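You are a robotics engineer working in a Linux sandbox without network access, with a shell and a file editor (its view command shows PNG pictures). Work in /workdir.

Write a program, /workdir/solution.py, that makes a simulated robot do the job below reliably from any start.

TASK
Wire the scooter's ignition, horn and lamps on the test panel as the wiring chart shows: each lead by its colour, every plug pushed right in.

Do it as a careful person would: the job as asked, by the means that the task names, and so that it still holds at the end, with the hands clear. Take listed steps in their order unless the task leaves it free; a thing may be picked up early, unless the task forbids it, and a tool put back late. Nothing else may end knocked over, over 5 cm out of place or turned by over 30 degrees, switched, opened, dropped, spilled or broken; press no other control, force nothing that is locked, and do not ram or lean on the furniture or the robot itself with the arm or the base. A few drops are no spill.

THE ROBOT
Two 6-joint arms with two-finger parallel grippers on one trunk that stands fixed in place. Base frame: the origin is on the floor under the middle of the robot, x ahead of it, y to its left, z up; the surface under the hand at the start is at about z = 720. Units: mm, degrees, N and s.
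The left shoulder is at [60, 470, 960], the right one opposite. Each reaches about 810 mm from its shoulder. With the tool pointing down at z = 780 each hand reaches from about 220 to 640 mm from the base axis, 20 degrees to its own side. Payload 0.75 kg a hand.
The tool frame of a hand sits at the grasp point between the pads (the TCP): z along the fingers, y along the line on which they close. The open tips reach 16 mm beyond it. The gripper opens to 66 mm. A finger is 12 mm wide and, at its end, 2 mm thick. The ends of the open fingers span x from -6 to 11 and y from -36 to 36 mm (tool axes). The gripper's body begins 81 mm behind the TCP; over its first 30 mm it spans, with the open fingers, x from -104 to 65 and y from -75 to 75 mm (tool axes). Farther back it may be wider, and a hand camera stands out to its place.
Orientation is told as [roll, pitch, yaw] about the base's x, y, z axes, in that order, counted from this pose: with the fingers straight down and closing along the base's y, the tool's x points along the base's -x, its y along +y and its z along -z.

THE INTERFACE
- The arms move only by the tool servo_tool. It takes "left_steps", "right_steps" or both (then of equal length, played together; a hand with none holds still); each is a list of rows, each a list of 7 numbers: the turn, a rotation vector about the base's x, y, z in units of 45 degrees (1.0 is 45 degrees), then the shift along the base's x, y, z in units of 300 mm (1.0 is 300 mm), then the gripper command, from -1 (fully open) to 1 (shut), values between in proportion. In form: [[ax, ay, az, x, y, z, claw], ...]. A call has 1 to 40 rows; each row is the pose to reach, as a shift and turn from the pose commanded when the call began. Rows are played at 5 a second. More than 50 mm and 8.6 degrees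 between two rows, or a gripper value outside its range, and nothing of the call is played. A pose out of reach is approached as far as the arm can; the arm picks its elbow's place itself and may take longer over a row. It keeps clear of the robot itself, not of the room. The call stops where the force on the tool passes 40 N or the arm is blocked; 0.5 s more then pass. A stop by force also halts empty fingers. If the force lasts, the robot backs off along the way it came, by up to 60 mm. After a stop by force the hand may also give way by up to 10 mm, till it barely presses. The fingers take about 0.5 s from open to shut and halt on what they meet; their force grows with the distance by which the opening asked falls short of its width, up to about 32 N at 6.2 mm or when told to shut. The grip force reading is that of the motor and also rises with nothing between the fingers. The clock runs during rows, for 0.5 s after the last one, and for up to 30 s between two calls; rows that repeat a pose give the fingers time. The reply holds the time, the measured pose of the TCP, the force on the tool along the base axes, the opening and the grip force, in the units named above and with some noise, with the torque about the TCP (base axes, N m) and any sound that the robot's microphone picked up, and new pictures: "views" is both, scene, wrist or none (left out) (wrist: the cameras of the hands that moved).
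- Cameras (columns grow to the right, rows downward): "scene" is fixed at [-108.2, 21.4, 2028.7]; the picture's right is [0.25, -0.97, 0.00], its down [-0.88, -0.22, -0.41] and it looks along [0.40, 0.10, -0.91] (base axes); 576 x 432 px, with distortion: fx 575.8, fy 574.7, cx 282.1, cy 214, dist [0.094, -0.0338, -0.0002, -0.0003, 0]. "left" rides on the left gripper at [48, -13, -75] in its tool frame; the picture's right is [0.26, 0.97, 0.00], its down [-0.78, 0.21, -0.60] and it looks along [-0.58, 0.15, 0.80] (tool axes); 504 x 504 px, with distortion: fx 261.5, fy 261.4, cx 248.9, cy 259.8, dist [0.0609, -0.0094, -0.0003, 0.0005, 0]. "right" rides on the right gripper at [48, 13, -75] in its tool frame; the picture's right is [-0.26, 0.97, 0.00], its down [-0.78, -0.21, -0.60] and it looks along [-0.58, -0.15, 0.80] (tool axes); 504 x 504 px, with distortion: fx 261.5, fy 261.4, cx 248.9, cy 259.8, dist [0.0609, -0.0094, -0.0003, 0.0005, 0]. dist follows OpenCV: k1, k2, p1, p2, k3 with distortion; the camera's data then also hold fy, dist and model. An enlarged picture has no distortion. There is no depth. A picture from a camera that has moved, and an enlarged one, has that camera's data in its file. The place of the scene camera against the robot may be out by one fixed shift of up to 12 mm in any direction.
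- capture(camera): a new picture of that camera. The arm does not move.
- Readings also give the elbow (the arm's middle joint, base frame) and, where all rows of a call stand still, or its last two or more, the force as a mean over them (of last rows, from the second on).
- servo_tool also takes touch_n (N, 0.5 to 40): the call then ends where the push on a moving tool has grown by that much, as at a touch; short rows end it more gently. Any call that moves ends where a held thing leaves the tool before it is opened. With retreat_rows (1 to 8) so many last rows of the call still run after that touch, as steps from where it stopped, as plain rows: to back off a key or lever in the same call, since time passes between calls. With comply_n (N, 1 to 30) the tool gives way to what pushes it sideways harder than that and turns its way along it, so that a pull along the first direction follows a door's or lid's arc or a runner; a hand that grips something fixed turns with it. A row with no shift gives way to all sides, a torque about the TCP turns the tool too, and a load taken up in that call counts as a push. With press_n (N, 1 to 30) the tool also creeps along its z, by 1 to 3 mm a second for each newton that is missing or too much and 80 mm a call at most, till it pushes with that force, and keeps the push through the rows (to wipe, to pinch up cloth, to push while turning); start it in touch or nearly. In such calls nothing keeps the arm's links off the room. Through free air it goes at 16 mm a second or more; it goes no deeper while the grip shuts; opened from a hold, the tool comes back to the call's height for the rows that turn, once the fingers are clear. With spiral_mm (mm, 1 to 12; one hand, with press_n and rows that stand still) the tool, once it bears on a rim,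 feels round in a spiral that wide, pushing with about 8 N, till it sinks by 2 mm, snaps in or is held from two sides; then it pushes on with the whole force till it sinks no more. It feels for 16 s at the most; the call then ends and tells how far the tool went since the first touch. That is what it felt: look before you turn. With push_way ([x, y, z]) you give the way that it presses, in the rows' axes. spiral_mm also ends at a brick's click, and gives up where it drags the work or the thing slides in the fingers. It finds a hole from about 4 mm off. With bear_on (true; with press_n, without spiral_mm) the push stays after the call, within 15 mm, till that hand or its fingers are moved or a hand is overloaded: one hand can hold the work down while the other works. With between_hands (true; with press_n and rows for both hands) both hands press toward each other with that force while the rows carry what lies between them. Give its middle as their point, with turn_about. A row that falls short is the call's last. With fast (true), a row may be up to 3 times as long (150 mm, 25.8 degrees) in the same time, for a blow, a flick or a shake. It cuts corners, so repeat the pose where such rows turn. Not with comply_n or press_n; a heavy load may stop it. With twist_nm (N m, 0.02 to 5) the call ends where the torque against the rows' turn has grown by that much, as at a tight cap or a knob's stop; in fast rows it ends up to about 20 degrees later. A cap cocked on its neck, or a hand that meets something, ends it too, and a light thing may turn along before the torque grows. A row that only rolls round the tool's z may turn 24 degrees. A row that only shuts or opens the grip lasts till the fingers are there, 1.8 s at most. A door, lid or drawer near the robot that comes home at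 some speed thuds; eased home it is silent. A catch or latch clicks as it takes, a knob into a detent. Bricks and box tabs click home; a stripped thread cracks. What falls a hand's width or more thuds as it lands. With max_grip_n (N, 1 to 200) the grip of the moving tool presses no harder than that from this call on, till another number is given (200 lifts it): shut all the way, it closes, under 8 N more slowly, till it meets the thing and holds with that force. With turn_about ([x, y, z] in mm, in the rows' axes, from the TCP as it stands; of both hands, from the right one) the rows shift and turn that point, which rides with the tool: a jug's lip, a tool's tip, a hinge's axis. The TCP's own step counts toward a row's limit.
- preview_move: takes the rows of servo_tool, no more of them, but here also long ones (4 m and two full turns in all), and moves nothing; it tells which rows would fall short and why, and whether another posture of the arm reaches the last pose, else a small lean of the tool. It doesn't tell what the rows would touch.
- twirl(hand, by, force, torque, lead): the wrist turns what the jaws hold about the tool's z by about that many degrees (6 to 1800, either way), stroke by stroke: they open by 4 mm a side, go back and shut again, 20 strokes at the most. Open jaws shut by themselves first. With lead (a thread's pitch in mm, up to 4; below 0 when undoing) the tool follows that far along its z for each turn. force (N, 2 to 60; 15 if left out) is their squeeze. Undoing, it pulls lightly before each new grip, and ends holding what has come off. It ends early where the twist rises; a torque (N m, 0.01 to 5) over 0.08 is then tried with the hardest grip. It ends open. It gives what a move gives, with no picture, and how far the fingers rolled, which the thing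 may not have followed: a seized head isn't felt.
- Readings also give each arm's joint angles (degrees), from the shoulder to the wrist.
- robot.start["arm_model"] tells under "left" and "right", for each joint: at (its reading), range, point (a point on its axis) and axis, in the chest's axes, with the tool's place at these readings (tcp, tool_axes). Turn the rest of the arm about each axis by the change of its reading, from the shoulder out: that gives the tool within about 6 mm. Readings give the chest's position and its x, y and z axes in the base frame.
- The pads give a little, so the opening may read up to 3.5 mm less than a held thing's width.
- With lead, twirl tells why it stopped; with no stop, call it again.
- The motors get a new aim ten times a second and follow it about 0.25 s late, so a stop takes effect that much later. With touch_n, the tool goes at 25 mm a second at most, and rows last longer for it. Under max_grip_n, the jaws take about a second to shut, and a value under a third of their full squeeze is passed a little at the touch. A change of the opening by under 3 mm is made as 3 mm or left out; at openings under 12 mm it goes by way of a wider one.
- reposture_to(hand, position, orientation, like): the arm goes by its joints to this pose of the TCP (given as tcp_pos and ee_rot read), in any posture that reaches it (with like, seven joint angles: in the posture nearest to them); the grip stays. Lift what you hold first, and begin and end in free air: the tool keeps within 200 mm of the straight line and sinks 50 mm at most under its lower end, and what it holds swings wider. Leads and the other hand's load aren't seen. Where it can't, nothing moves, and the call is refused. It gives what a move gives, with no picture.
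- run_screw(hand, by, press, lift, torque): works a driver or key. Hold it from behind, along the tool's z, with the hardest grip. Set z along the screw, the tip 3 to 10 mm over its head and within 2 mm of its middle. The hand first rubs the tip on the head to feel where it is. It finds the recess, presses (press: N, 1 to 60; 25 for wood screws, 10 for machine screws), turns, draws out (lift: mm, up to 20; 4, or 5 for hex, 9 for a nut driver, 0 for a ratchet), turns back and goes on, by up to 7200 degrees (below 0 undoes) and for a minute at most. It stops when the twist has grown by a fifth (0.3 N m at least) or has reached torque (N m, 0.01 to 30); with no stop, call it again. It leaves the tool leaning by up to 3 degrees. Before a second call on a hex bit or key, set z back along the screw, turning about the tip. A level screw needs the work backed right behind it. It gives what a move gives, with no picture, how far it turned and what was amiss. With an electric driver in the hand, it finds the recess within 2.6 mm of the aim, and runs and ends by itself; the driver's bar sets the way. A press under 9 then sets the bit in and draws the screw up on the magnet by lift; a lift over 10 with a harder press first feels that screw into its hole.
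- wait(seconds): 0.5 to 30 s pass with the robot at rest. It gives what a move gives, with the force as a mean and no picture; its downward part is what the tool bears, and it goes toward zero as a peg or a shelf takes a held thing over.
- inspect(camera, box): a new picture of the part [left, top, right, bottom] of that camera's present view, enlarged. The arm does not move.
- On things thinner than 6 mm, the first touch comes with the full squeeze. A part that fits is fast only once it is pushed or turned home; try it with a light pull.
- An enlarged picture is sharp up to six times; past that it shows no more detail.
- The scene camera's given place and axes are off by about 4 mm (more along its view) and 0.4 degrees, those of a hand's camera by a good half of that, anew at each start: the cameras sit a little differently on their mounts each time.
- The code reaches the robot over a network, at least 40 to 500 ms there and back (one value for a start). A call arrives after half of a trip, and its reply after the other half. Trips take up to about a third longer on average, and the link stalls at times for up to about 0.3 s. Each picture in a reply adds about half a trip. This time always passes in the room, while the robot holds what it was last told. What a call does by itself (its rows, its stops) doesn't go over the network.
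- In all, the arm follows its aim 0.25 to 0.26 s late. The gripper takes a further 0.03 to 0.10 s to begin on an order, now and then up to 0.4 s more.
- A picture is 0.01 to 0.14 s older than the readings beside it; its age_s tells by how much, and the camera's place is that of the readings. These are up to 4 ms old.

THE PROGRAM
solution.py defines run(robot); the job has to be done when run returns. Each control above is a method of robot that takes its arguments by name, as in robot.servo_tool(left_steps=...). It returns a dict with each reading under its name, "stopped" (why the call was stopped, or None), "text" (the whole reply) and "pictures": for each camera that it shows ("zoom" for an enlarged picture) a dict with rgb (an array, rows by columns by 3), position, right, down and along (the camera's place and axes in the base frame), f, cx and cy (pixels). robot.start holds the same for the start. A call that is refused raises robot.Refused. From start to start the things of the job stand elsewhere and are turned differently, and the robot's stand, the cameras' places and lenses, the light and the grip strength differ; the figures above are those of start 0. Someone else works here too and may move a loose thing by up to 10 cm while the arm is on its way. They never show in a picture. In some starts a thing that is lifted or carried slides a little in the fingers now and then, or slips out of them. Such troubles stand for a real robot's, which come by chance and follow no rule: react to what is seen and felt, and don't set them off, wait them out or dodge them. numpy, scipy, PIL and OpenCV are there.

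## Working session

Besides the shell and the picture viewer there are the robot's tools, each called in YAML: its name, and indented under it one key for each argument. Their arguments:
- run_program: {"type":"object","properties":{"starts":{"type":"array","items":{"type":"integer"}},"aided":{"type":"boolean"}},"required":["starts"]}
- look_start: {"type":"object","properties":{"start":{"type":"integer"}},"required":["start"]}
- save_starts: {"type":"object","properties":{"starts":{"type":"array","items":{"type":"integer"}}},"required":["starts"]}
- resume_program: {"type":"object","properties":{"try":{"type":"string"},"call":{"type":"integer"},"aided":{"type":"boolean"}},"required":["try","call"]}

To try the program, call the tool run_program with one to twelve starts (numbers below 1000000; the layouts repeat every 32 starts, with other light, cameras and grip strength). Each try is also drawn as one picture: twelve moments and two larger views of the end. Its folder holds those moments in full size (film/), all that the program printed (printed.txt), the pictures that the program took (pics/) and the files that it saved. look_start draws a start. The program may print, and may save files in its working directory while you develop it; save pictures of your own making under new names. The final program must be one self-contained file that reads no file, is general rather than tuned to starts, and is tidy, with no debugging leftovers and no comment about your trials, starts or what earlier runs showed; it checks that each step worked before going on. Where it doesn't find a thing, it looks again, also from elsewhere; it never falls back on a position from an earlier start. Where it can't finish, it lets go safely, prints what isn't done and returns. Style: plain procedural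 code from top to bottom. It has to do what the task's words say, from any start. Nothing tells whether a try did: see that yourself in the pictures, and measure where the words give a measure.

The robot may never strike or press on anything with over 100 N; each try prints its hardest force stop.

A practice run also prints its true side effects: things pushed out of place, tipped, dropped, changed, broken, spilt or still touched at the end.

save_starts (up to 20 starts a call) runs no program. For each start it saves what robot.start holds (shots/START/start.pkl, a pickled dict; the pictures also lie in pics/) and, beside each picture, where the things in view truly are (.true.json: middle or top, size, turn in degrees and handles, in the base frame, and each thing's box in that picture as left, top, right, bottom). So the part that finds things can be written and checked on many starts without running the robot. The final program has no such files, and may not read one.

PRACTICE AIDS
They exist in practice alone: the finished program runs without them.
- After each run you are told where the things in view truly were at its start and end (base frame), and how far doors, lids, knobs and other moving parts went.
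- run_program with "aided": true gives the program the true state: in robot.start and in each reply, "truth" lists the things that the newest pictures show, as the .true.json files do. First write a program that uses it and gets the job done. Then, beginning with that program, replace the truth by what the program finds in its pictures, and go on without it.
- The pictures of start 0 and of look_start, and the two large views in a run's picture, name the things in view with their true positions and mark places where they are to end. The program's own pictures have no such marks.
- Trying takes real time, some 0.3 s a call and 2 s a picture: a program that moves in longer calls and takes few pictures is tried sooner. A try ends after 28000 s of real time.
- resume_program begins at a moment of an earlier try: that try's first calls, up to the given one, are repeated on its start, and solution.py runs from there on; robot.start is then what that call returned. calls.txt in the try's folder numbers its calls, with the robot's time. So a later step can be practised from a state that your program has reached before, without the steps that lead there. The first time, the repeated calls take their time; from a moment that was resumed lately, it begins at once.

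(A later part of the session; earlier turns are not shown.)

```bash
cd /workdir; sed -n 1,420p job.py
```

```text
# ---------------------------------------------------------------- room to move

# Upright shapes: x, y, half length, half width, rounding and top.
FIXTURES = [
    (0, 0, 2000, 2000, 0, BOARD_Z), (0, 0, *PLATE_HALF, 0, PLATE_Z),
    (-4, 142, 14, 39.5, 0, 0), (-4, 42, 14, 39.5, 0, 0), (-4, -50, 14, 21.5, 0, 0), (-4, -140, 14, 21.5, 0, 0),  # socket blocks
    (-72, 35, 14, 99.5, 0, 0), (-72, -115, 14, 21.5, 0, 0),
    (58, 142, 44, 44, 44, 10), (56, 42, 17, 35, 0, 14), (80, 42, 15, 8, 0, 8), (58, -50, 36, 36, 36, 0),  # magneto, coil, horn
    (58, -140, 44, 44, 44, 24), (-70, -163, 16, 22, 0, 2), (-70, 163, 19, 24, 0, 10),  # lamps, switch
    (0, 200, 20, 5, 0, -28), (0, -200, 20, 5, 0, -28), (110, 0, 5, 20, 0, -28), (-110, 0, 5, 20, 0, -28),  # cleats
    (265, 0, 100, 330, 0, -10), (276, 0, 100, 330, 0, 40), (289, 0, 100, 330, 0, 100), (305, 0, 100, 330, 0, 220),  # chart
    (0, 770, 2000, 200, 0, 2000), (220, -740, 300, 300, 0, 200)]  # wall, engine
TRUNK = (0, 0, 172, 600, 0, 885)


def lattice(xs, ys, zs):
    return np.stack(np.meshgrid(xs, ys, zs), -1).reshape(-1, 3).astype(float)


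def hand_points(opening):
    """Points on the fingers, the gripper's body, the two cameras and the wrist, in the tool's frame."""
    sections = np.array([(-81, -30, 25, 2, 40), (-30, -18, 16, 2, 25), (-6, -9.3, 12.2, 1, 14), (16, -1.4, 8.9, 0, 2)])
    parts = []
    for z in (16, 11, 5, -2, -10, -20, -32, -45, -60):
        back, front, inner, outer = (np.interp(z, sections[:, 0], column) for column in sections.T[1:])
        parts.append(lattice([back, front], np.outer([-1, 1], np.array([inner, outer]) + opening / 2).ravel(), z))
    across = np.linspace(-1, 1, 5)
    return np.vstack(parts + [
        lattice([-30, 25], np.linspace(-75, 75, 13), [-81, -125]), lattice([-35, 35], [-35, 35], [-160, -200]),
        lattice([36, 48], 20 * across, -72), lattice([50, 66], 30 * across, [-81, -110]),
        lattice([-55, -80], 25 * across, -81), lattice(-104, 25 * across, [-96, -130])])


def distance_to(shapes, points):
    s = np.reshape(shapes, (-1, 6))
    d = np.abs(points[:, None, :2] - s[:, :2]) - s[:, 2:4] + s[:, 4:5]
    flat = norm(d.clip(0), axis=2) + d.max(2).clip(None, 0) - s[:, 4]
    high = points[:, None, 2] - s[:, 5]
    return np.where((flat > 0) & (high > 0), np.hypot(flat, high), np.maximum(flat, high)).min(1, initial=1e3)


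def seated_shapes(top):
    return [(*SOCKETS[socket][:2], 7, 7, 7, top) for socket in state['seated']]


def awkwardness(hand, T, points):
    """A price for a pose: it grows toward the joints' limits and toward things, and is endless beyond them."""
    panel = nudge(state['x'][:6])
    q = inverse(hand, panel @ T) - state['x'][arm_part(hand)][OFFSET]
    slack = np.minimum(q - LIMITS[0], LIMITS[1] - q)
    if slack.min() < 0:
        return np.inf
    placed, reach = apply(T, points), norm(points - FINGERTIP, axis=1)
    room = np.minimum(distance_to(FIXTURES + seated_shapes(36), placed), distance_to([TRUNK], apply(panel, placed))) - 0.04 * reach
    if room.min() < 0:
        return np.inf
    crowded = (1 - room / (1 + 0.08 * reach)).clip(0).max()
    brushed = (1 - distance_to(seated_shapes(75), placed) / 15).clip(0, 1).max()
    return ((1 - slack / [20, 20, 20, 20, 27, 20]).clip(0) ** 2).sum() * 4 + crowded * 4 + brushed * 2


def raised(T, height):
    return frame(p=height * UP) @ T


def above(T, points, level):
    """The pose lifted, if need be, till all the points are at this level."""
    return raised(T, max(0, level - apply(T, points)[:, 2].min()))


def holding(hand):
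    return state[hand]['opening'] == 0 and 9 < state[hand]['gap'] < 16


def travel(hand, T, level=110, load=()):
    """Go to T by way of a level that the hand and its load stay above."""
    points = np.vstack([hand_points(state[hand]['opening']), *load])
    for _ in range(3):
        start, end = above(tool(hand), points, level), above(T, points, level)
        path = line(hand, tool(hand), start, 25)
        first, last = path[-1], joints_for(hand, end)
        n = int(max(np.abs(last - first).max() / 7, norm(end[:3, 3] - start[:3, 3]) / 35)) + 1
        for s in np.arange(1, n) / n:
            q = first + (last - first) * s
            pose = frame(true_tool(hand, q)[:3, :3], start[:3, 3] + (end[:3, 3] - start[:3, 3]) * s)
            path.append(bring_to(hand, q, above(pose, points, level)[:3, 3]))
        follow(hand, path + [last] + line(hand, end, T, 20), hold=1)
        if norm(tool(hand)[:3, 3] - T[:3, 3]) < 20:
            return True
        note(hand, 'SHORT', T[:3, 3])  # DEBUG
        if len(load) and not holding(hand):
            break
    return False


def park(hand):
    state[hand]['opening'] = 66.0
    travel(hand, inv(nudge(state['x'][:6])) @ frame(attitude(0, 0), (310, -440 * SIDE[hand], SOCKET_HEIGHT + 260)), 140)


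def call_up(hand):
    """Make this the hand at work, with the other one out of its way."""
    if state['at work'] not in (None, hand):
        park(state['at work'])
    state['at work'] = hand


def outward(hand, point):
    return heading_of(apply(nudge(state['x'][:6]), point) - state[hand]['shoulder'])


# ---------------------------------------------------------------- getting to know the arms

def viewpoint(target, R, distance):
    return frame(R, np.array(target, float) - distance * R[:, 2] - 10 * R[:, 0])


def learn_arm(hand):
    """Look at the panel from several sides, to learn where the arm, its camera and its fingers truly are."""
    call_up(hand)
    pics = []
    side = -SIDE[hand]
    for (x, y), swing, tilt, distance in [((-30, 90), 30, 0, 190), ((-30, 20), 80, 25, 90), ((-30, 40), 85, 50, 80),
                                          ((-30, 100), -25, 0, 100), ((-10, 130), 115, -35, 90), ((-30, 40), 0, 35, 110)]:
        target = np.array([x, y * side, 0])
        options = [viewpoint(target, attitude(outward(hand, target) + side * swing * s, tilt + more), distance)
                   for s in (1, 0.75, 0.5, 0.25, 0) for more in (0, -15, 15, 30, 45)]
        T = next((T for T in options if awkwardness(hand, T, hand_points(66)) < 3), None)
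        if T is not None:
            travel(hand, T, 60)
            pics.append(look(hand))
            note(hand, 'learn', pics[-1]['marks'], pic=pics[-1])  # DEBUG
    note(hand, 'fingers', find_fingers(hand, pics)[0], state['x'][arm_part(hand)][:24], state['x'][:6])  # DEBUG
    return sum(pic['marks'] > 0 for pic in pics) >= 3


# ---------------------------------------------------------------- finding plugs

LOOKOUTS = [(x, y, BOARD_Z) for y in (260, -260, 100, -100, 370, -370) for x in (-110, 50)] + [(-140, 0, BOARD_Z)]


def close_up(hand, point, half):
    """An enlarged picture of what lies within so many mm of a point."""
    arm = state[hand]
    T = tool(hand) @ tool_camera(hand)
    pic = dict(f=262, cx=252, cy=252, T=T)
    size = np.clip(half * pic['f'] / max(apply(inv(T), point)[2], 30), 42, 250)
    corner = np.clip(pixels(pic, point) - size, 0, 504 - 2 * size)
    pic = dict(state['robot'].inspect(camera=hand, box=[int(b) for b in (*corner, *(corner + 2 * size))])['pictures']['zoom'])
    arm['q'] = inverse(hand, camera_frame(pic) @ inv(arm['mount']))
    return dict(pic, T=tool(hand) @ tool_camera(hand))


def measure_plug(hand, colour, P, doubt, sway, least=0.62):
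    """The pose of the plug that should be near P, or None if too few of its edges are seen."""
    pic = close_up(hand, P[:3, 3], 30 + 2 * doubt)
    ray = unit(P[:3, 3] - pic['T'][:3, 3])
    rough, score = match_plug([pic], colour, P, doubt * np.eye(3) + 1.5 * doubt * np.outer(ray, ray), sway)
    fits = []
    for start, rounds in ((P, 0), (rough, 0), (rough, 2), (P, 2)):
        if all(share < least + 0.18 for _, share in fits):
            fits.append(fit_plug(pic, start, rounds))
    P, share = max(fits, key=lambda fit: fit[1])
    note(hand, 'plug', colour, score, share, P[:3, 3], P[:3, 2], pic=pic, plug=P)  # DEBUG
    return P if share > least else None


def sockets_of(colour):
    return [socket for socket, lead in state['seated'].items() if lead == colour]


def is_seated(P):
    return any(norm(P[:3, 3] - [*SOCKETS[socket][:2], BODY]) < 16 and P[2, 2] < -0.5 for socket in state['seated'])


def overlook(target, turned):
    """Bring the nearer hand's camera over a place and take a picture."""
    options = [(awkwardness(hand, T, hand_points(66)) + abs(tilt) / 15 + abs(swing - turned) / 20 + (hand != state['at work']) * 2
                + SIDE[hand] * target[1] / 100, hand, T)
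               for hand in SIDE for swing in range(-120, 121, 30) for tilt in (0, -15, 15, 30, 45)
               for T in [above(viewpoint(target, attitude(outward(hand, target) + swing, tilt), 180), hand_points(66), 120)]]
    price, hand, T = min(options, key=lambda option: option[0])
    if price == np.inf:
        return None
    call_up(hand)
    state[hand]['opening'] = 66.0
    travel(hand, T)
    return look(hand)


def find_loose_plugs(colour):
    """The plugs of a colour that are not in a socket; the search begins where the lead was last seen."""
    near = state['last seen'][colour]
    views = [(near, 0), (near, 60), (near, -60)] + [(place, 0) for place in sorted(LOOKOUTS, key=lambda place: norm(place - near))]
    for target, turned in views:
        pic = overlook(np.array(target, float), turned)
        if pic is None:
            continue
        note(pic['hand'], 'overlook', target, pic['marks'], pic=pic)  # DEBUG
        found = []
        for rough in [rough for rough in spot_plugs(pic, colour) if not is_seated(rough)][:5]:
            if len(found) + len(sockets_of(colour)) < 2:
                P = measure_plug(pic['hand'], colour, rough, 4, 0.3)
                if P is not None and not is_seated(P) and all(norm(P[:3, 3] - other[:3, 3]) > 10 for other in found):
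                    found.append(P)
        if found:
            return found
    return []


# ---------------------------------------------------------------- taking hold

GOOD_ANGLES, RELEASE = (50, 56, 61), 26


def grasp_pose(P, angle, lean=0, shallow=0):
    """The tool's pose on a plug, with this angle between fingers and pin, leaning to the side about the plug's axis."""
    R = turn([0, -angle, 0])
    fingertip = np.array([shallow - 4.7 + 5.15 * abs(R[2, 2]), 0, 3])
    return plug_frame(P[:3, 3], P[:3, 2]) @ frame(turn([0, 0, lean])) @ frame(R, fingertip - R @ FINGERTIP)


def hover(G, height):
    """The grasp drawn back so that the plug stays in the plane between the fingers."""
    return frame(p=height * unit(UP - G[:3, 1] * G[2, 1] - 0.2 * G[:3, 2])) @ G


def upright(H, socket, height, heading):
    """The tool's pose that holds the plug over a socket with the pin's tip at a height. H is the plug's pose in the hand."""
    plug = plug_frame((*SOCKETS[socket][:2], height + PIN_TIP), -UP, -zyz(heading, 90)[:, 2])
    return plug @ inv(plug_frame(H[:3, 3], H[:3, 2], -UP))


def plan_insertion(hand, H, socket):
    """The price and the heading of the easiest way to put the held plug into the socket."""
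    if not 35 < np.degrees(np.arccos(H[2, 2])) < 66:
        return np.inf, 0
    points = hand_points(RELEASE)
    return min((max(awkwardness(hand, upright(H, socket, z, heading), points) for z in (-15, 30)) + abs(wrap(heading - 25)) / 60, heading)
               for heading in range(-130, 131, 5))


def insertion_price(hand, angle, socket):
    """What it will cost to put a plug that is held at this angle straight into the socket."""
    key = hand, angle, socket, len(state['seated'])
    if key not in state['prices']:
        H = inv(grasp_pose(np.eye(4), angle)) @ plug_frame((0, 0, 0), UP)
        state['prices'][key] = plan_insertion(hand, H, socket)[0] + abs(angle - GOOD_ANGLES[0]) / 6
    return state['prices'][key]


def plan_grasp(hand, P, socket):
    """The price and the figures of the best grasp on a plug; one that has to be followed by a second grasp costs more."""
    best = np.inf, None
    regrasp = min(min(insertion_price(hand, angle, socket) for angle in GOOD_ANGLES) + 9, 22)
    if inverse(hand, nudge(state['x'][:6]) @ frame(attitude(outward(hand, P[:3, 3]), 60), P[:3, 3]))[2] < LIMITS[0, 2]:
        return best
    for angle in GOOD_ANGLES + (75, 90, 105, 120):
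        onward = min(insertion_price(hand, angle, socket), regrasp)
        for opening, shallow in ((32, 0), (24, 1.4), (21, 2.9)):
            points = hand_points(opening)
            for lean in sorted([-7, 7, *range(-180, 180, 12)], key=abs):
                G = grasp_pose(P, angle, lean, shallow)
                price = onward + shallow * 1.5 + 4 * (1 + G[2, 2])
                if price < best[0] and G[2, 2] < -0.45:
                    price += awkwardness(hand, G, points)
                    if price < best[0]:
                        best = price, (opening, angle, lean, shallow)
    return best


def check_hold(hand, colour):
    """Whether the fingers hold a plug; its pose in the hand is measured anew."""
    arm = state[hand]
    if not holding(hand):
        note(hand, 'LOST')  # DEBUG
        return False
    P = measure_plug(hand, colour, tool(hand) @ arm['plug'], 3, 0.2, least=0.52)
    if P is not None and np.abs(apply(inv(tool(hand)) @ P, [UP * PIN_TIP, -UP * BODY])[:, 1]).max() < 2.5:
        arm['plug'] = inv(tool(hand)) @ P
    note(hand, 'held', P is not None, arm['plug'][:3, 3], np.degrees(np.arccos(arm['plug'][2, 2])))  # DEBUG
    return True


def let_go(hand):
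    """Open a little and draw the fingers back."""
    set_opening(hand, RELEASE, rows=3)
    glide(hand, raised(tool(hand) @ frame(p=-14 * UP), 10), step=8, hold=0)


def close_on(hand, colour, P, G):
    """Go to the grasp G on the plug at P, take it and lift it; tells whether it came."""
    glide(hand, G, step=3)
    settle(hand, G, tolerance=1, tries=2)
    note(hand, 'down', twist(inv(G) @ tool(hand)))  # DEBUG
    set_opening(hand, 0, rows=4)
    state[hand]['plug'] = inv(tool(hand)) @ P
    glide(hand, raised(G, 30), step=12)
    return check_hold(hand, colour)


def pick(hand, colour, P, socket):
    """Take the plug that was seen at P, and tell whether it came."""
    call_up(hand)
    for attempt in range(3):
        price, plan = plan_grasp(hand, P, socket)
        note(hand, 'grasp', price, plan, P[:3, 3], heading_of(P[:3, 2]))  # DEBUG
        if plan is None:
            return False
        state[hand]['opening'], *grip = plan
        planned = P
        travel(hand, hover(grasp_pose(P, *grip), 40), 110 if attempt == 0 else -100)
        P = measure_plug(hand, colour, P, 5, 0.2)
        if P is None:
            return False
        if norm(P[:3, 3] - planned[:3, 3]) < 6 and P[:3, 2] @ planned[:3, 2] > 0.99:
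            break
    glide(hand, hover(grasp_pose(P, *grip), 9), step=10)
    P = measure_plug(hand, colour, P, 2, 0.1)
    return P is not None and close_on(hand, colour, P, grasp_pose(P, *grip))


def carry(hand, colour, T):
    """Bring the held plug to where the tool is at T, and tell whether it is there and still held."""
    H = state[hand]['plug']
    start, end = (apply(pose, H[:3, 3])[:2] for pose in (tool(hand), T))
    route = np.c_[np.linspace(start, end, 12), np.zeros(12)]
    loops = [(*SOCKETS[socket][:2], 7, 7, 7, 1) for socket, lead in state['seated'].items() if lead != colour]
    level = 75 if distance_to(loops, route).min() < 35 else 40 if distance_to(FIXTURES[1:2], route + PLATE_Z * UP).min() < 10 else -20
    return travel(hand, T, level if norm(end - start) > 20 else -100, [apply(H, PIN_TIP * UP)]) and check_hold(hand, colour)


# ---------------------------------------------------------------- putting a plug down for a better hold

RESTS = [(-150, y) for y in range(-240, 241, 40)] + [(x, y) for x in (-90, -45, 0, 45, 90) for y in (-245, 245)]


def plan_rest(hand, colour, socket):
    """Where on the board to put the held plug: the tool's pose there, and the angle at which this hand is to take it again.
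    Without an angle it is left to the other hand; the lead will then swing it round till the pin points away from the far end."""
    H, other = state[hand]['plug'], 'left' if hand == 'right' else 'right'
    held = inv(plug_frame(H[:3, 3], H[:3, 2], -UP))
    here = apply(tool(hand), H[:3, 3])[:2]
    anchors = [SOCKETS[seat][:2] for seat in sockets_of(colour)]
    root = (anchors + [state['last seen'][colour][:2]])[0]
    leads = [place[:2] for lead, place in state['last seen'].items() if lead != colour and len(sockets_of(lead)) < 2]
    points, best = hand_points(24), (np.inf, None, None)
    for place in np.array(RESTS):
        if any(norm(place - anchor) > 190 for anchor in anchors):
            continue
        cost = (norm(place - here) + norm(place - SOCKETS[socket][:2])) / 100 + sum(norm((place - lead) * [1, 0.7]) < 78 for lead in leads) * 8
        away = heading_of(place - root)
        swung = lying_plug(*place, BOARD_Z + RADIUS + 1, away)
        handover = min(insertion_price(other, angle, socket) for angle in GOOD_ANGLES) + 4 + min(
            awkwardness(other, grasp_pose(swung, angle), points) + more for angle, more in ((50, 0), (58, 1), (90, 8)))
        for heading in range(-180, 180, 15):
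            P = lying_plug(*place, BOARD_Z + RADIUS + 1, heading)
            T = P @ held
            price = cost + abs(wrap(heading - away)) / 45
            if price < best[0]:
                price += awkwardness(hand, raised(T, 3), points)
            for angle in (*GOOD_ANGLES, None) if price < best[0] else ():
                onward = insertion_price(hand, angle, socket) + awkwardness(hand, grasp_pose(P, angle), points) if angle else handover
                if price + onward < best[0]:
                    best = price + onward, T, angle
    note(hand, 'rest', best[0], best[2], None if best[1] is None else ((best[1] @ H)[:3, 3], heading_of((best[1] @ H)[:3, 2])))  # DEBUG
    return best[1:]


def lay_down(hand, colour, socket):
    """Put the held plug on the board and take it again at a better angle, or leave it there. Tells whether it is held."""
    T, angle = plan_rest(hand, colour, socket)
    if T is None:
        glide(hand, raised(tool(hand), -60), step=5, touch_n=10)
    elif carry(hand, colour, raised(T, 20)):
        glide(hand, T, step=5)
        settle(hand, T, tolerance=1.5, tries=2)
    P = tool(hand) @ state[hand]['plug']
    state['last seen'][colour] = P[:3, 3]
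    if angle and holding(hand) and P[2, 3] < BOARD_Z + 2 * RADIUS:
        set_opening(hand, 15.5, rows=3)
        P = lying_plug(*P[:2, 3], BOARD_Z + RADIUS, heading_of(P[:3, 2]))
        return close_on(hand, colour, P, grasp_pose(P, angle))
    let_go(hand)
    return False


# ---------------------------------------------------------------- plugging in

FINGER_CORNER = np.array([8.9, 0.0, 16.0])


def mouth(socket):
    return np.array([*SOCKETS[socket][:2], 0.0])


def steer(hand, point, place):
    follow(hand, [bring_to(hand, state[hand]['q'], place, point)], hold=1)


def enter(hand, target):
    """Steer the pin down into the socket's mouth, and tell whether it went in."""
    tip = apply(state[hand]['plug'], PIN_TIP * UP)
    trail = [apply(tool(hand), tip) - target]  # DEBUG
    for height in (6, 4, 3, 3, 3, 3):
        miss = apply(tool(hand), tip) - target
        if norm(miss[:2]) > 0.9 or miss[2] > 4.5:
            steer(hand, tip, target + height * UP)
            trail.append(apply(tool(hand), tip) - target)  # DEBUG
    for height in (-1, -4, -6):
        if apply(tool(hand), tip)[2] > -3 and holding(hand):
            steer(hand, tip, target + height * UP)
            trail.append(apply(tool(hand), tip) - target)  # DEBUG
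    note(hand, 'enter', *trail[-5:])  # DEBUG
    return apply(tool(hand), tip)[2] < -0.8 and holding(hand)


def push(hand, point, place, forces):
```

```bash
cd /workdir; sed -n 420,540p job.py
```

```text
def push(hand, point, place, forces):
    """Press a point of the tool down, harder each round till one round after a snap, and ease off. Tells whether it snapped.
    The push rocks to and fro, since a plug jams unless it stands straight."""
    arm = state[hand]
    q = bring_to(hand, arm['q'], place, point)
    out = zyz(outward(hand, place), 90)[:, 2]
    aim, snaps, bias = arm['q'] + arm['slack'], state['snaps'], np.zeros(3)
    trail = []  # DEBUG
    for force in forces:
        last = state['snaps'] > snaps
        aims = [q + yielding(hand, q, point, bias + s * min(force / 2, 6) * out - force * UP) for s in (0, -1, -1, 0, 1, 1, 0, 0)]
        done = play(hand, aims, aim)
        aim = aims[-1] if done else arm['q']
        miss = apply(tool(hand), point) - place
        bias = np.clip(bias - 2 * miss * [1, 1, 0], -7, 7)
        trail += [force, miss + place * UP, round(arm['force'][2]), '*' * (state['snaps'] - snaps)]  # DEBUG
        if last or not done or norm(miss[:2]) > 5 or norm(arm['force']) > 33 or (force > 6 and miss[2] > 7):
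            break
    note(hand, 'pushed', *trail)  # DEBUG
    play(hand, [(aim + arm['q']) / 2, arm['q']], aim)
    arm['slack'] = np.zeros(6)
    return state['snaps'] > snaps


def shortfall(hand, colour, socket):
    """How far the plug that stands in the socket is from being right down, or None if none is seen there."""
    P = measure_plug(hand, colour, plug_frame(mouth(socket) + (BODY + 1) * UP, -UP), 2, 0.1, least=0.52)
    if P is not None and P[2, 2] < -0.95 and norm(apply(P, BODY * UP)[:2] - mouth(socket)[:2]) < 3:
        return P[2, 3] - BODY


def see_home(hand, colour, socket, snapped):
    """With the open fingers just behind a plug that stands in its socket: make sure that it is right down.
    If it is not, it is pushed by its tail, where the fingers cannot slide."""
    for attempt in range(4):
        short = shortfall(hand, colour, socket)
        note(hand, 'short', short)  # DEBUG
        if snapped if short is None else short < (1.7 if snapped else 0.3):
            return True
        if attempt == 3:
            return False
        place = mouth(socket) + 1.5 * unit(tool(hand)[:3, 2] * [1, 1, 0]) + (2 * BODY + 1.5 + (4 if short is None else short)) * UP
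        for back in (8, 3, 0, 0):
            steer(hand, FINGER_CORNER + back * UP, place + back / 2 * UP)
        set_opening(hand, 0, rows=4)
        if state[hand]['gap'] < 3:
            let_go(hand)
            return False
        snapped |= push(hand, FINGER_CORNER, place * [1, 1, 0] + (2 * BODY + 3) * UP, (12, 17, 22, 26, 28))
        let_go(hand)


def insert(hand, colour, socket):
    """Carry the held plug to the socket and push it home, and tell whether that worked."""
    arm = state[hand]
    for along, across in ((0, 0), (0, 0), (1.5, 0), (-1.5, 0), (0, 1.5), (0, -1.5)):
        price, heading = plan_insertion(hand, arm['plug'], socket)
        note(hand, 'insertion', price, heading)  # DEBUG
        if price == np.inf or not carry(hand, colour, upright(arm['plug'], socket, 22, heading)):
            return False
        if awkwardness(hand, upright(arm['plug'], socket, -15, heading), hand_points(RELEASE)) == np.inf:
            continue
        glide(hand, upright(arm['plug'], socket, 10, heading), step=8)
        pic = look(hand, (90, 0, 410, 320))
        note(hand, 'over', pic['marks'], pic=pic)  # DEBUG
        if not check_hold(hand, colour):
            return False
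        target, tip = mouth(socket) + turn([0, 0, heading]) @ [along, across, 0], apply(arm['plug'], PIN_TIP * UP)
        if enter(hand, target):
            snapped = push(hand, tip, mouth(socket) - 11 * UP, (4, 9, 13, 17, 20, 22))
            if snapped or (check_hold(hand, colour) and apply(tool(hand) @ arm['plug'], PIN_TIP * UP)[2] < -6):
                let_go(hand)
                return see_home(hand, colour, socket, snapped)
        glide(hand, raised(tool(hand), 20), step=5)
        if not check_hold(hand, colour):
            return False
    return False


def connect(colour, socket):
    """Get a plug of this colour into the socket, and tell whether that worked."""
    for _ in range(6):
        plugs = find_loose_plugs(colour)
        if not plugs:
            return False
        options = [(plan_grasp(hand, P, socket)[0] + norm(P[:3, 3] - state['last seen'][colour]) / 5, hand, i) for hand in SIDE for i, P in enumerate(plugs)]
        note('left', 'options', options)  # DEBUG
        price, hand, i = min(options)
        state['last seen'][colour] = plugs[i - 1][:3, 3]
        if price == np.inf or not pick(hand, colour, plugs[i], socket):
            continue
        for _ in range(3):
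            if insert(hand, colour, socket):
                state['seated'][socket] = colour
                return True
            if not (holding(hand) and lay_down(hand, colour, socket)):
                break
    return False


# ---------------------------------------------------------------- the job

# The wiring chart: each lead, its two sockets in the order in which they are wired, and the place beside the panel where it is kept.
WIRING = [('red', 'MAGNETO IGN', 'COIL IGN', (60, 255)), ('yellow', 'MAGNETO LIGHT', 'SWITCH IN', (20, 255)),
          ('white', 'SWITCH STOP', 'COIL STOP', (-70, 255)), ('green', 'HORN HORN', 'SWITCH HORN', (110, -255)),
          ('blue', 'HEADLAMP HEAD', 'SWITCH HEAD', (20, -255)), ('purple', 'TAIL LAMP TAIL', 'SWITCH TAIL', (-70, -255))]


def begin(robot):
    start_up(robot)
    state['marks'] = draw_marks()
    state['x'] = np.r_[panel_from_afar()[1], np.zeros(60)]
    state['P'] = np.diag(np.r_[0.1, 0.1, 2, 15, 15, 1, ARM_SPREAD, ARM_SPREAD] ** 2)
    state['seated'], state['prices'], state['at work'] = {}, {}, 'right'
    state['last seen'] = {colour: np.array([*place, BOARD_Z]) for colour, _, _, place in WIRING}
```

```bash
cd /workdir; cat panel.py
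```

```text
# ---------------------------------------------------------------- the panel
# Places on the panel are counted from its middle at the level of the sockets: x away from the robot, y to the left.

# Socket: x, y and the type size of the word printed in front of it.
SOCKETS = {
    'MAGNETO IGN': (1, 162, 11.6), 'MAGNETO LIGHT': (1, 122, 11.35), 'COIL IGN': (1, 62, 11.6),
    'COIL STOP': (1, 22, 10.05), 'HORN HORN': (1, -50, 9.2), 'HEADLAMP HEAD': (1, -140, 9.7),
    'SWITCH IN': (-67, 115, 12.65), 'SWITCH STOP': (-67, 75, 10.05), 'SWITCH HORN': (-67, 35, 9.2),
    'SWITCH HEAD': (-67, -5, 9.7), 'SWITCH TAIL': (-67, -45, 12.7), 'TAIL LAMP TAIL': (-67, -115, 12.7)}
CAPTIONS = {
    'MAGNETO': (-28, 141.9, 11.35), 'COIL': (-28, 42, 14.1), 'HORN': (-28, -50, 11.35),
    'HEADLAMP': (-28, -140, 11.7), 'SWITCH': (-95, 35, 12.7), 'TAIL LAMP': (-95, -135, 14.1)}
PLATE_HALF, PLATE_Z, BOARD_Z, SOCKET_HEIGHT = (105, 195), -20.0, -36.0, 768.0

# Letter: advance and pen strokes, in hundredths of the type size.
GLYPHS = {
    'A': (72, "11 6 33 63 39 63 61 6, 22 23 50 23"),
    'C': (72, "62 51 53 61 39 64 19 56 12 35 19 13 39 5 54 9 63 19"),
    'D': (72, "14 6 14 63 38 63 56 54 61 35 56 15 38 6 14 6"),
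    'E': (67, "56 63 14 63 14 6 57 6, 14 35 53 35"),
    'G': (78, "64 52 54 62 39 64 19 56 12 35 19 13 39 5 54 7 65 13 65 31 46 31"),
    'H': (72, "14 6 14 63, 58 6 58 63, 14 35 58 35"),
    'I': (28, "14 6 14 63"),
    'L': (61, "14 63 14 6 52 6"),
    'M': (83, "13 6 13 63 21 63 42 6 62 63 70 63 70 6"),
    'N': (72, "13 6 13 63 17 63 55 6 59 6 59 63"),
    'O': (78, "39 5 19 13 12 35 19 56 39 64 59 56 66 35 59 13 39 5"),
    'P': (67, "14 6 14 63 42 63 56 55 56 38 42 30 14 30"),
    'R': (72, "14 6 14 63 45 63 59 56 59 40 45 32 14 32, 42 32 59 6"),
    'S': (67, "54 54 45 63 33 64 20 62 13 51 20 40 46 32 56 20 48 8 33 5 19 8 11 17"),
    'T': (61, "7 63 54 63, 30 63 30 6"),
    'W': (94, "9 63 26 6 47 63 68 6 85 63"),
    ' ': (28, "")}


def lettering(word, x, y, size):
    lines, pen = [], 0
    for before, letter in zip(' ' + word, word):
        pen -= {'TA': 7, 'TO': 2}.get(before + letter, 0)
        advance, strokes = GLYPHS[letter]
        lines += [np.array(s.split(), float).reshape(-1, 2) + [pen, 0] for s in strokes.split(',') if s]
        pen += advance
    return [np.c_[x - 0.07 + (s[:, 1] - 34.5) * size / 100, y - (s[:, 0] - pen / 2) * size / 100] for s in lines]


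def draw_mark(centre, half, lines, width):
    n = np.round((np.array(half) + 4) * 12).astype(int)
    ink = np.zeros(2 * n + 1, np.uint8)
    points = [np.round(((s - centre[:2]) * 12 + n)[:, ::-1] * 16).astype(np.int32) for s in lines]
    cv2.polylines(ink, points, False, 255, round(width * 12), cv2.LINE_AA, 4)
    return dict(centre=np.array(centre, float), half=np.array(half), ink=ink.astype(np.float32))


def draw_marks():
    """The socket rings and pieces of the printed words: the landmarks by which a camera finds its place."""
    angles = np.radians(np.arange(0, 361, 15))
    ring = 2.55 * np.c_[np.cos(angles), np.sin(angles)]
    marks = [draw_mark((x, y, 0), (5, 5), [ring + [x, y]], 0.85) for x, y, _ in SOCKETS.values()]
    words = [(name.split()[-1], x - 14, y, size, 0) for name, (x, y, size) in SOCKETS.items()]
    for word, x, y, size, z in words + [(name, *place, PLATE_Z) for name, place in CAPTIONS.items()]:
        lines = lettering(word, x, y, size)
        across = np.vstack(lines)[:, 1]
        cuts = np.linspace(across.min() - 2.5, across.max() + 2.5, max(1, round((np.ptp(across) + 5) / 17)) + 1)
        marks += [draw_mark((x, (a + b) / 2, z), (0.345 * size + 1, (b - a) / 2), lines, 0.13 * size) for a, b in zip(cuts, cuts[1:])]
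    return marks


# ---------------------------------------------------------------- pictures

def camera_frame(pic):
    u, _, vt = np.linalg.svd(np.array([pic['right'], pic['down'], pic['along']], float).T)
    return frame(u @ vt, pic['position'])


def pixels(pic, points, T=None):
    T = pic['T'] if T is None else T
    c = (np.asarray(points, float) - T[:3, 3]) @ T[:3, :3]
    return c[..., :2] / np.maximum(c[..., 2:], 1.0) * pic['f'] + [pic['cx'], pic['cy']]


def flatten(pic, image, centre, half, k, T=None):
    """A level patch as if seen from straight above, k pixels to the mm; rows run along x, columns along y."""
    n = np.round(np.array(half) * k).astype(int)
    K = np.array([[pic['f'], 0, pic['cx']], [0, pic['f'], pic['cy']], [0, 0, 1]])
    plane = np.array([[0, 1 / k, centre[0] - n[0] / k], [1 / k, 0, centre[1] - n[1] / k], [0, 0, centre[2]], [0, 0, 1]])
    H = K @ inv(pic['T'] if T is None else T)[:3] @ plane
    patch = cv2.warpPerspective(image, H, (2 * n[1] + 1, 2 * n[0] + 1), flags=cv2.INTER_LINEAR | cv2.WARP_INVERSE_MAP)
    patch[H[2, 0] * np.arange(2 * n[1] + 1) + H[2, 1] * np.arange(2 * n[0] + 1)[:, None] + H[2, 2] < 1] = 0
    return patch


def peak(score):
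    """Offset of the best match from the middle of a score map, and its score."""
    i, j = np.unravel_index(np.argmax(score), score.shape)
    if not (0 < i < score.shape[0] - 1 and 0 < j < score.shape[1] - 1):
        return np.zeros(2), 0.0
    s = score[i - 1:i + 2, j - 1:j + 2].astype(float)
    mixed = (s[2, 2] + s[0, 0] - s[0, 2] - s[2, 0]) / 4
    curve = np.array([[s[0, 1] + s[2, 1] - 2 * s[1, 1], mixed], [mixed, s[1, 0] + s[1, 2] - 2 * s[1, 1]]])
    step = -np.linalg.pinv(curve) @ [(s[2, 1] - s[0, 1]) / 2, (s[1, 2] - s[1, 0]) / 2]
    return np.array([i, j]) + step.clip(-1, 1) - np.array(score.shape) // 2, s[1, 1]


def match_mark(pic, grey, T, mark, reach, k):
    """Scores of a landmark at all places within reach of where it is expected; None if it cannot be in view."""
    uv = pixels(pic, mark['centre'] + np.array([[0, 0, 0], [1, 0, 0], [0, 1, 0]]), T)
    J = (uv[1:] - uv[0]).T
    scale = np.linalg.svd(J, compute_uv=False)
    margin = (reach - 5) * scale[0]
    if (mark['centre'] - T[:3, 3]) @ T[:3, 2] < 30 or scale[1] < 0.45:
        return None
    if np.any(uv[0] < -margin) or np.any(uv[0] > np.array(grey.shape[::-1]) + margin):
        return None
    blur = inv(J.T @ J) + np.eye(2) * (0.5 if reach > 8 else 0.15) ** 2
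    grid = np.stack(np.mgrid[-3 * k:3 * k + 1, -3 * k:3 * k + 1], -1) / k
    kernel = np.exp(-0.5 * np.einsum('abi,ij,abj->ab', grid, inv(blur), grid))
    skip, middle, n = 12 // k, np.array(mark['ink'].shape) // 2, np.round(mark['half'] * k).astype(int)
    ink = cv2.GaussianBlur(mark['ink'], (0, 0), 4 / k)[middle[0] % skip::skip, middle[1] % skip::skip]
    low, high = middle // skip - n, middle // skip + n + 1
    template = cv2.filter2D(ink, -1, kernel)[low[0]:high[0], low[1]:high[1]]
    patch = flatten(pic, grey, mark['centre'], (n + round(reach * k)) / k, k, T)
    return np.nan_to_num(cv2.matchTemplate(patch, template, cv2.TM_CCOEFF_NORMED)).clip(-1, 1)


def sight_marks(pic, grey, T, reach):
    """Landmarks found in a picture: their places on the panel, and their pixels."""
    k = 2 if reach > 8 else 3 if reach > 3 else 6
    maps = [(mark['centre'], match_mark(pic, grey, T, mark, reach, k)) for mark in state['marks']]
    maps = [(centre, score) for centre, score in maps if score is not None]
    shift = np.zeros(2)
    if reach > 8 and maps:
        votes = sum(cv2.dilate((score - 0.5).clip(0) ** 2, np.ones((13, 13))) for _, score in maps)
        i, j = np.unravel_index(np.argmax(cv2.GaussianBlur(votes, (0, 0), 2)), votes.shape)
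        maps = [(centre, np.pad(score, 14)[i:i + 29, j:j + 29]) for centre, score in maps]
        shift = (np.array([i, j]) - np.array(votes.shape) // 2) / k
    found = [(centre, *peak(score)) for centre, score in maps]
    found = [(centre, centre + np.r_[shift + offset / k, 0]) for centre, offset, best in found if best > (0.6 if reach > 3 else 0.75)]
    found = np.reshape(found, (-1, 2, 3))
    return found[:, 0], pixels(pic, found[:, 1], T)


def locate(pic, spread, reach):
    """Fit the camera's pose to the landmarks. Gives the pose, the root of its weight and the count of landmarks that agree."""
    grey = pic['rgb'].astype(np.float32).mean(2)
    prior = np.linalg.cholesky(inv(spread)).T
    v = np.zeros(6)
    for r in [reach] + [r for r in (7, 3, 1.5) if r < reach]:
        places, uv = sight_marks(pic, grey, pic['T'] @ nudge(v), r)
        if len(places) < 2:
            return None, None, 0
        noise = np.hypot(0.25, 0.08 * pic['f'] / norm(places - pic['T'][:3, 3], axis=1))[:, None]

        def misses(v):
            return ((pixels(pic, places, pic['T'] @ nudge(v)) - uv) / noise).ravel()

        for tolerance in np.repeat([40, 12, 4] if r >= 3 else [4, 2.5], 3):
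            distance = norm(misses(v).reshape(-1, 2), axis=1)
            weight = np.repeat(1 / np.sqrt(1 + (distance / tolerance) ** 4), 2)
            A = jacobian(misses, v, [0.01] * 6) * weight[:, None]
            v = v - np.linalg.lstsq(np.vstack([A, prior]), np.r_[weight * misses(v), prior @ v], rcond=None)[0]
    u, s, vt = np.linalg.svd(A, full_matrices=False)
    pull = -u.T @ (weight * misses(v))
    return pic['T'] @ nudge(v), (s[:, None] * vt, pull), int((distance < 3).sum())


def look(hand, box=(0, 0, 504, 504), need=3):
    """Take a picture with a hand's camera, and correct the calibration by the landmarks in it."""
    pic = dict(state['robot'].inspect(camera=hand, box=[int(b) for b in box])['pictures']['zoom'], hand=hand)
    arm = state[hand]
    q = arm['q'] = inverse(hand, camera_frame(pic) @ inv(arm['mount']))
    rest = np.arange(len(state['x']))[arm_part(hand)][REST]
    fade = np.ones(len(state['x']))
    fade[rest] = min(nearness(hand, q), 0.98)
    state['x'], state['P'] = state['x'] * fade, state['P'] * np.outer(fade, fade)
    state['P'][rest, rest] += (1 - fade[rest] ** 2) * ARM_SPREAD[REST] ** 2
    state['P'][:6, :6] += np.diag([0, 0, 0.02, 0.15, 0.15, 0]) ** 2
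    arm['seen_at'] = q

    def camera(x):
        return true_tool(hand, q, x) @ tool_camera(hand, x)

    pic['T'] = camera(state['x'])
    A = jacobian(lambda x: twist(inv(pic['T']) @ camera(x)), state['x'], [0.01] * len(state['x']))
    spread = A @ state['P'] @ A.T
    doubt = np.sqrt(np.trace(spread[:3, :3])) * np.radians(1) * (pic['T'][2, 3] + 100) + np.sqrt(np.trace(spread[3:, 3:]))
    reach = float(np.clip(2 * doubt + 3, 6, 70))
    T, weight, pic['marks'] = locate(pic, spread * 4, reach)
    if pic['marks'] >= (need if reach < 15 else 6 if reach < 35 else 10):
        calibrate(hand, lambda x: weight[0] @ twist(inv(T) @ camera(x)) - weight[1])
        pic['T'] = camera(state['x'])
    else:
        pic['marks'] = 0
    return pic


def panel_from_afar():
    """The rough place of the blue-grey panel in the scene camera's picture, in the base frame."""
    pic = state['robot'].inspect(camera='scene', box=[0, 0, 576, 432])['pictures']['zoom']
    rgb = cv2.GaussianBlur(pic['rgb'].astype(np.float32), (0, 0), 1)
    blue = np.clip((rgb[..., 2] + rgb[..., 1] - 2 * rgb[..., 0]) / (rgb.sum(2) + 60), -0.1, 0.1)
    centre, k = np.array([500, 0, SOCKET_HEIGHT + PLATE_Z]), 0.25
    plan = flatten(pic, blue, centre, (500, 700), k, camera_frame(pic))
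    grid = np.stack(np.mgrid[-40:41, -62:63], -1) / k
    best = (-1, None)
    for yaw in range(-20, 21, 4):
        inside = np.all(np.abs(grid @ turn([0, 0, yaw])[:2, :2]) < PLATE_HALF, -1)
        offset, score = peak(cv2.matchTemplate(plan, inside.astype(np.float32), cv2.TM_CCOEFF_NORMED))
        if score > best[0]:
            best = score, np.r_[0, 0, yaw, centre[:2] + offset / k, SOCKET_HEIGHT]
    return best
```

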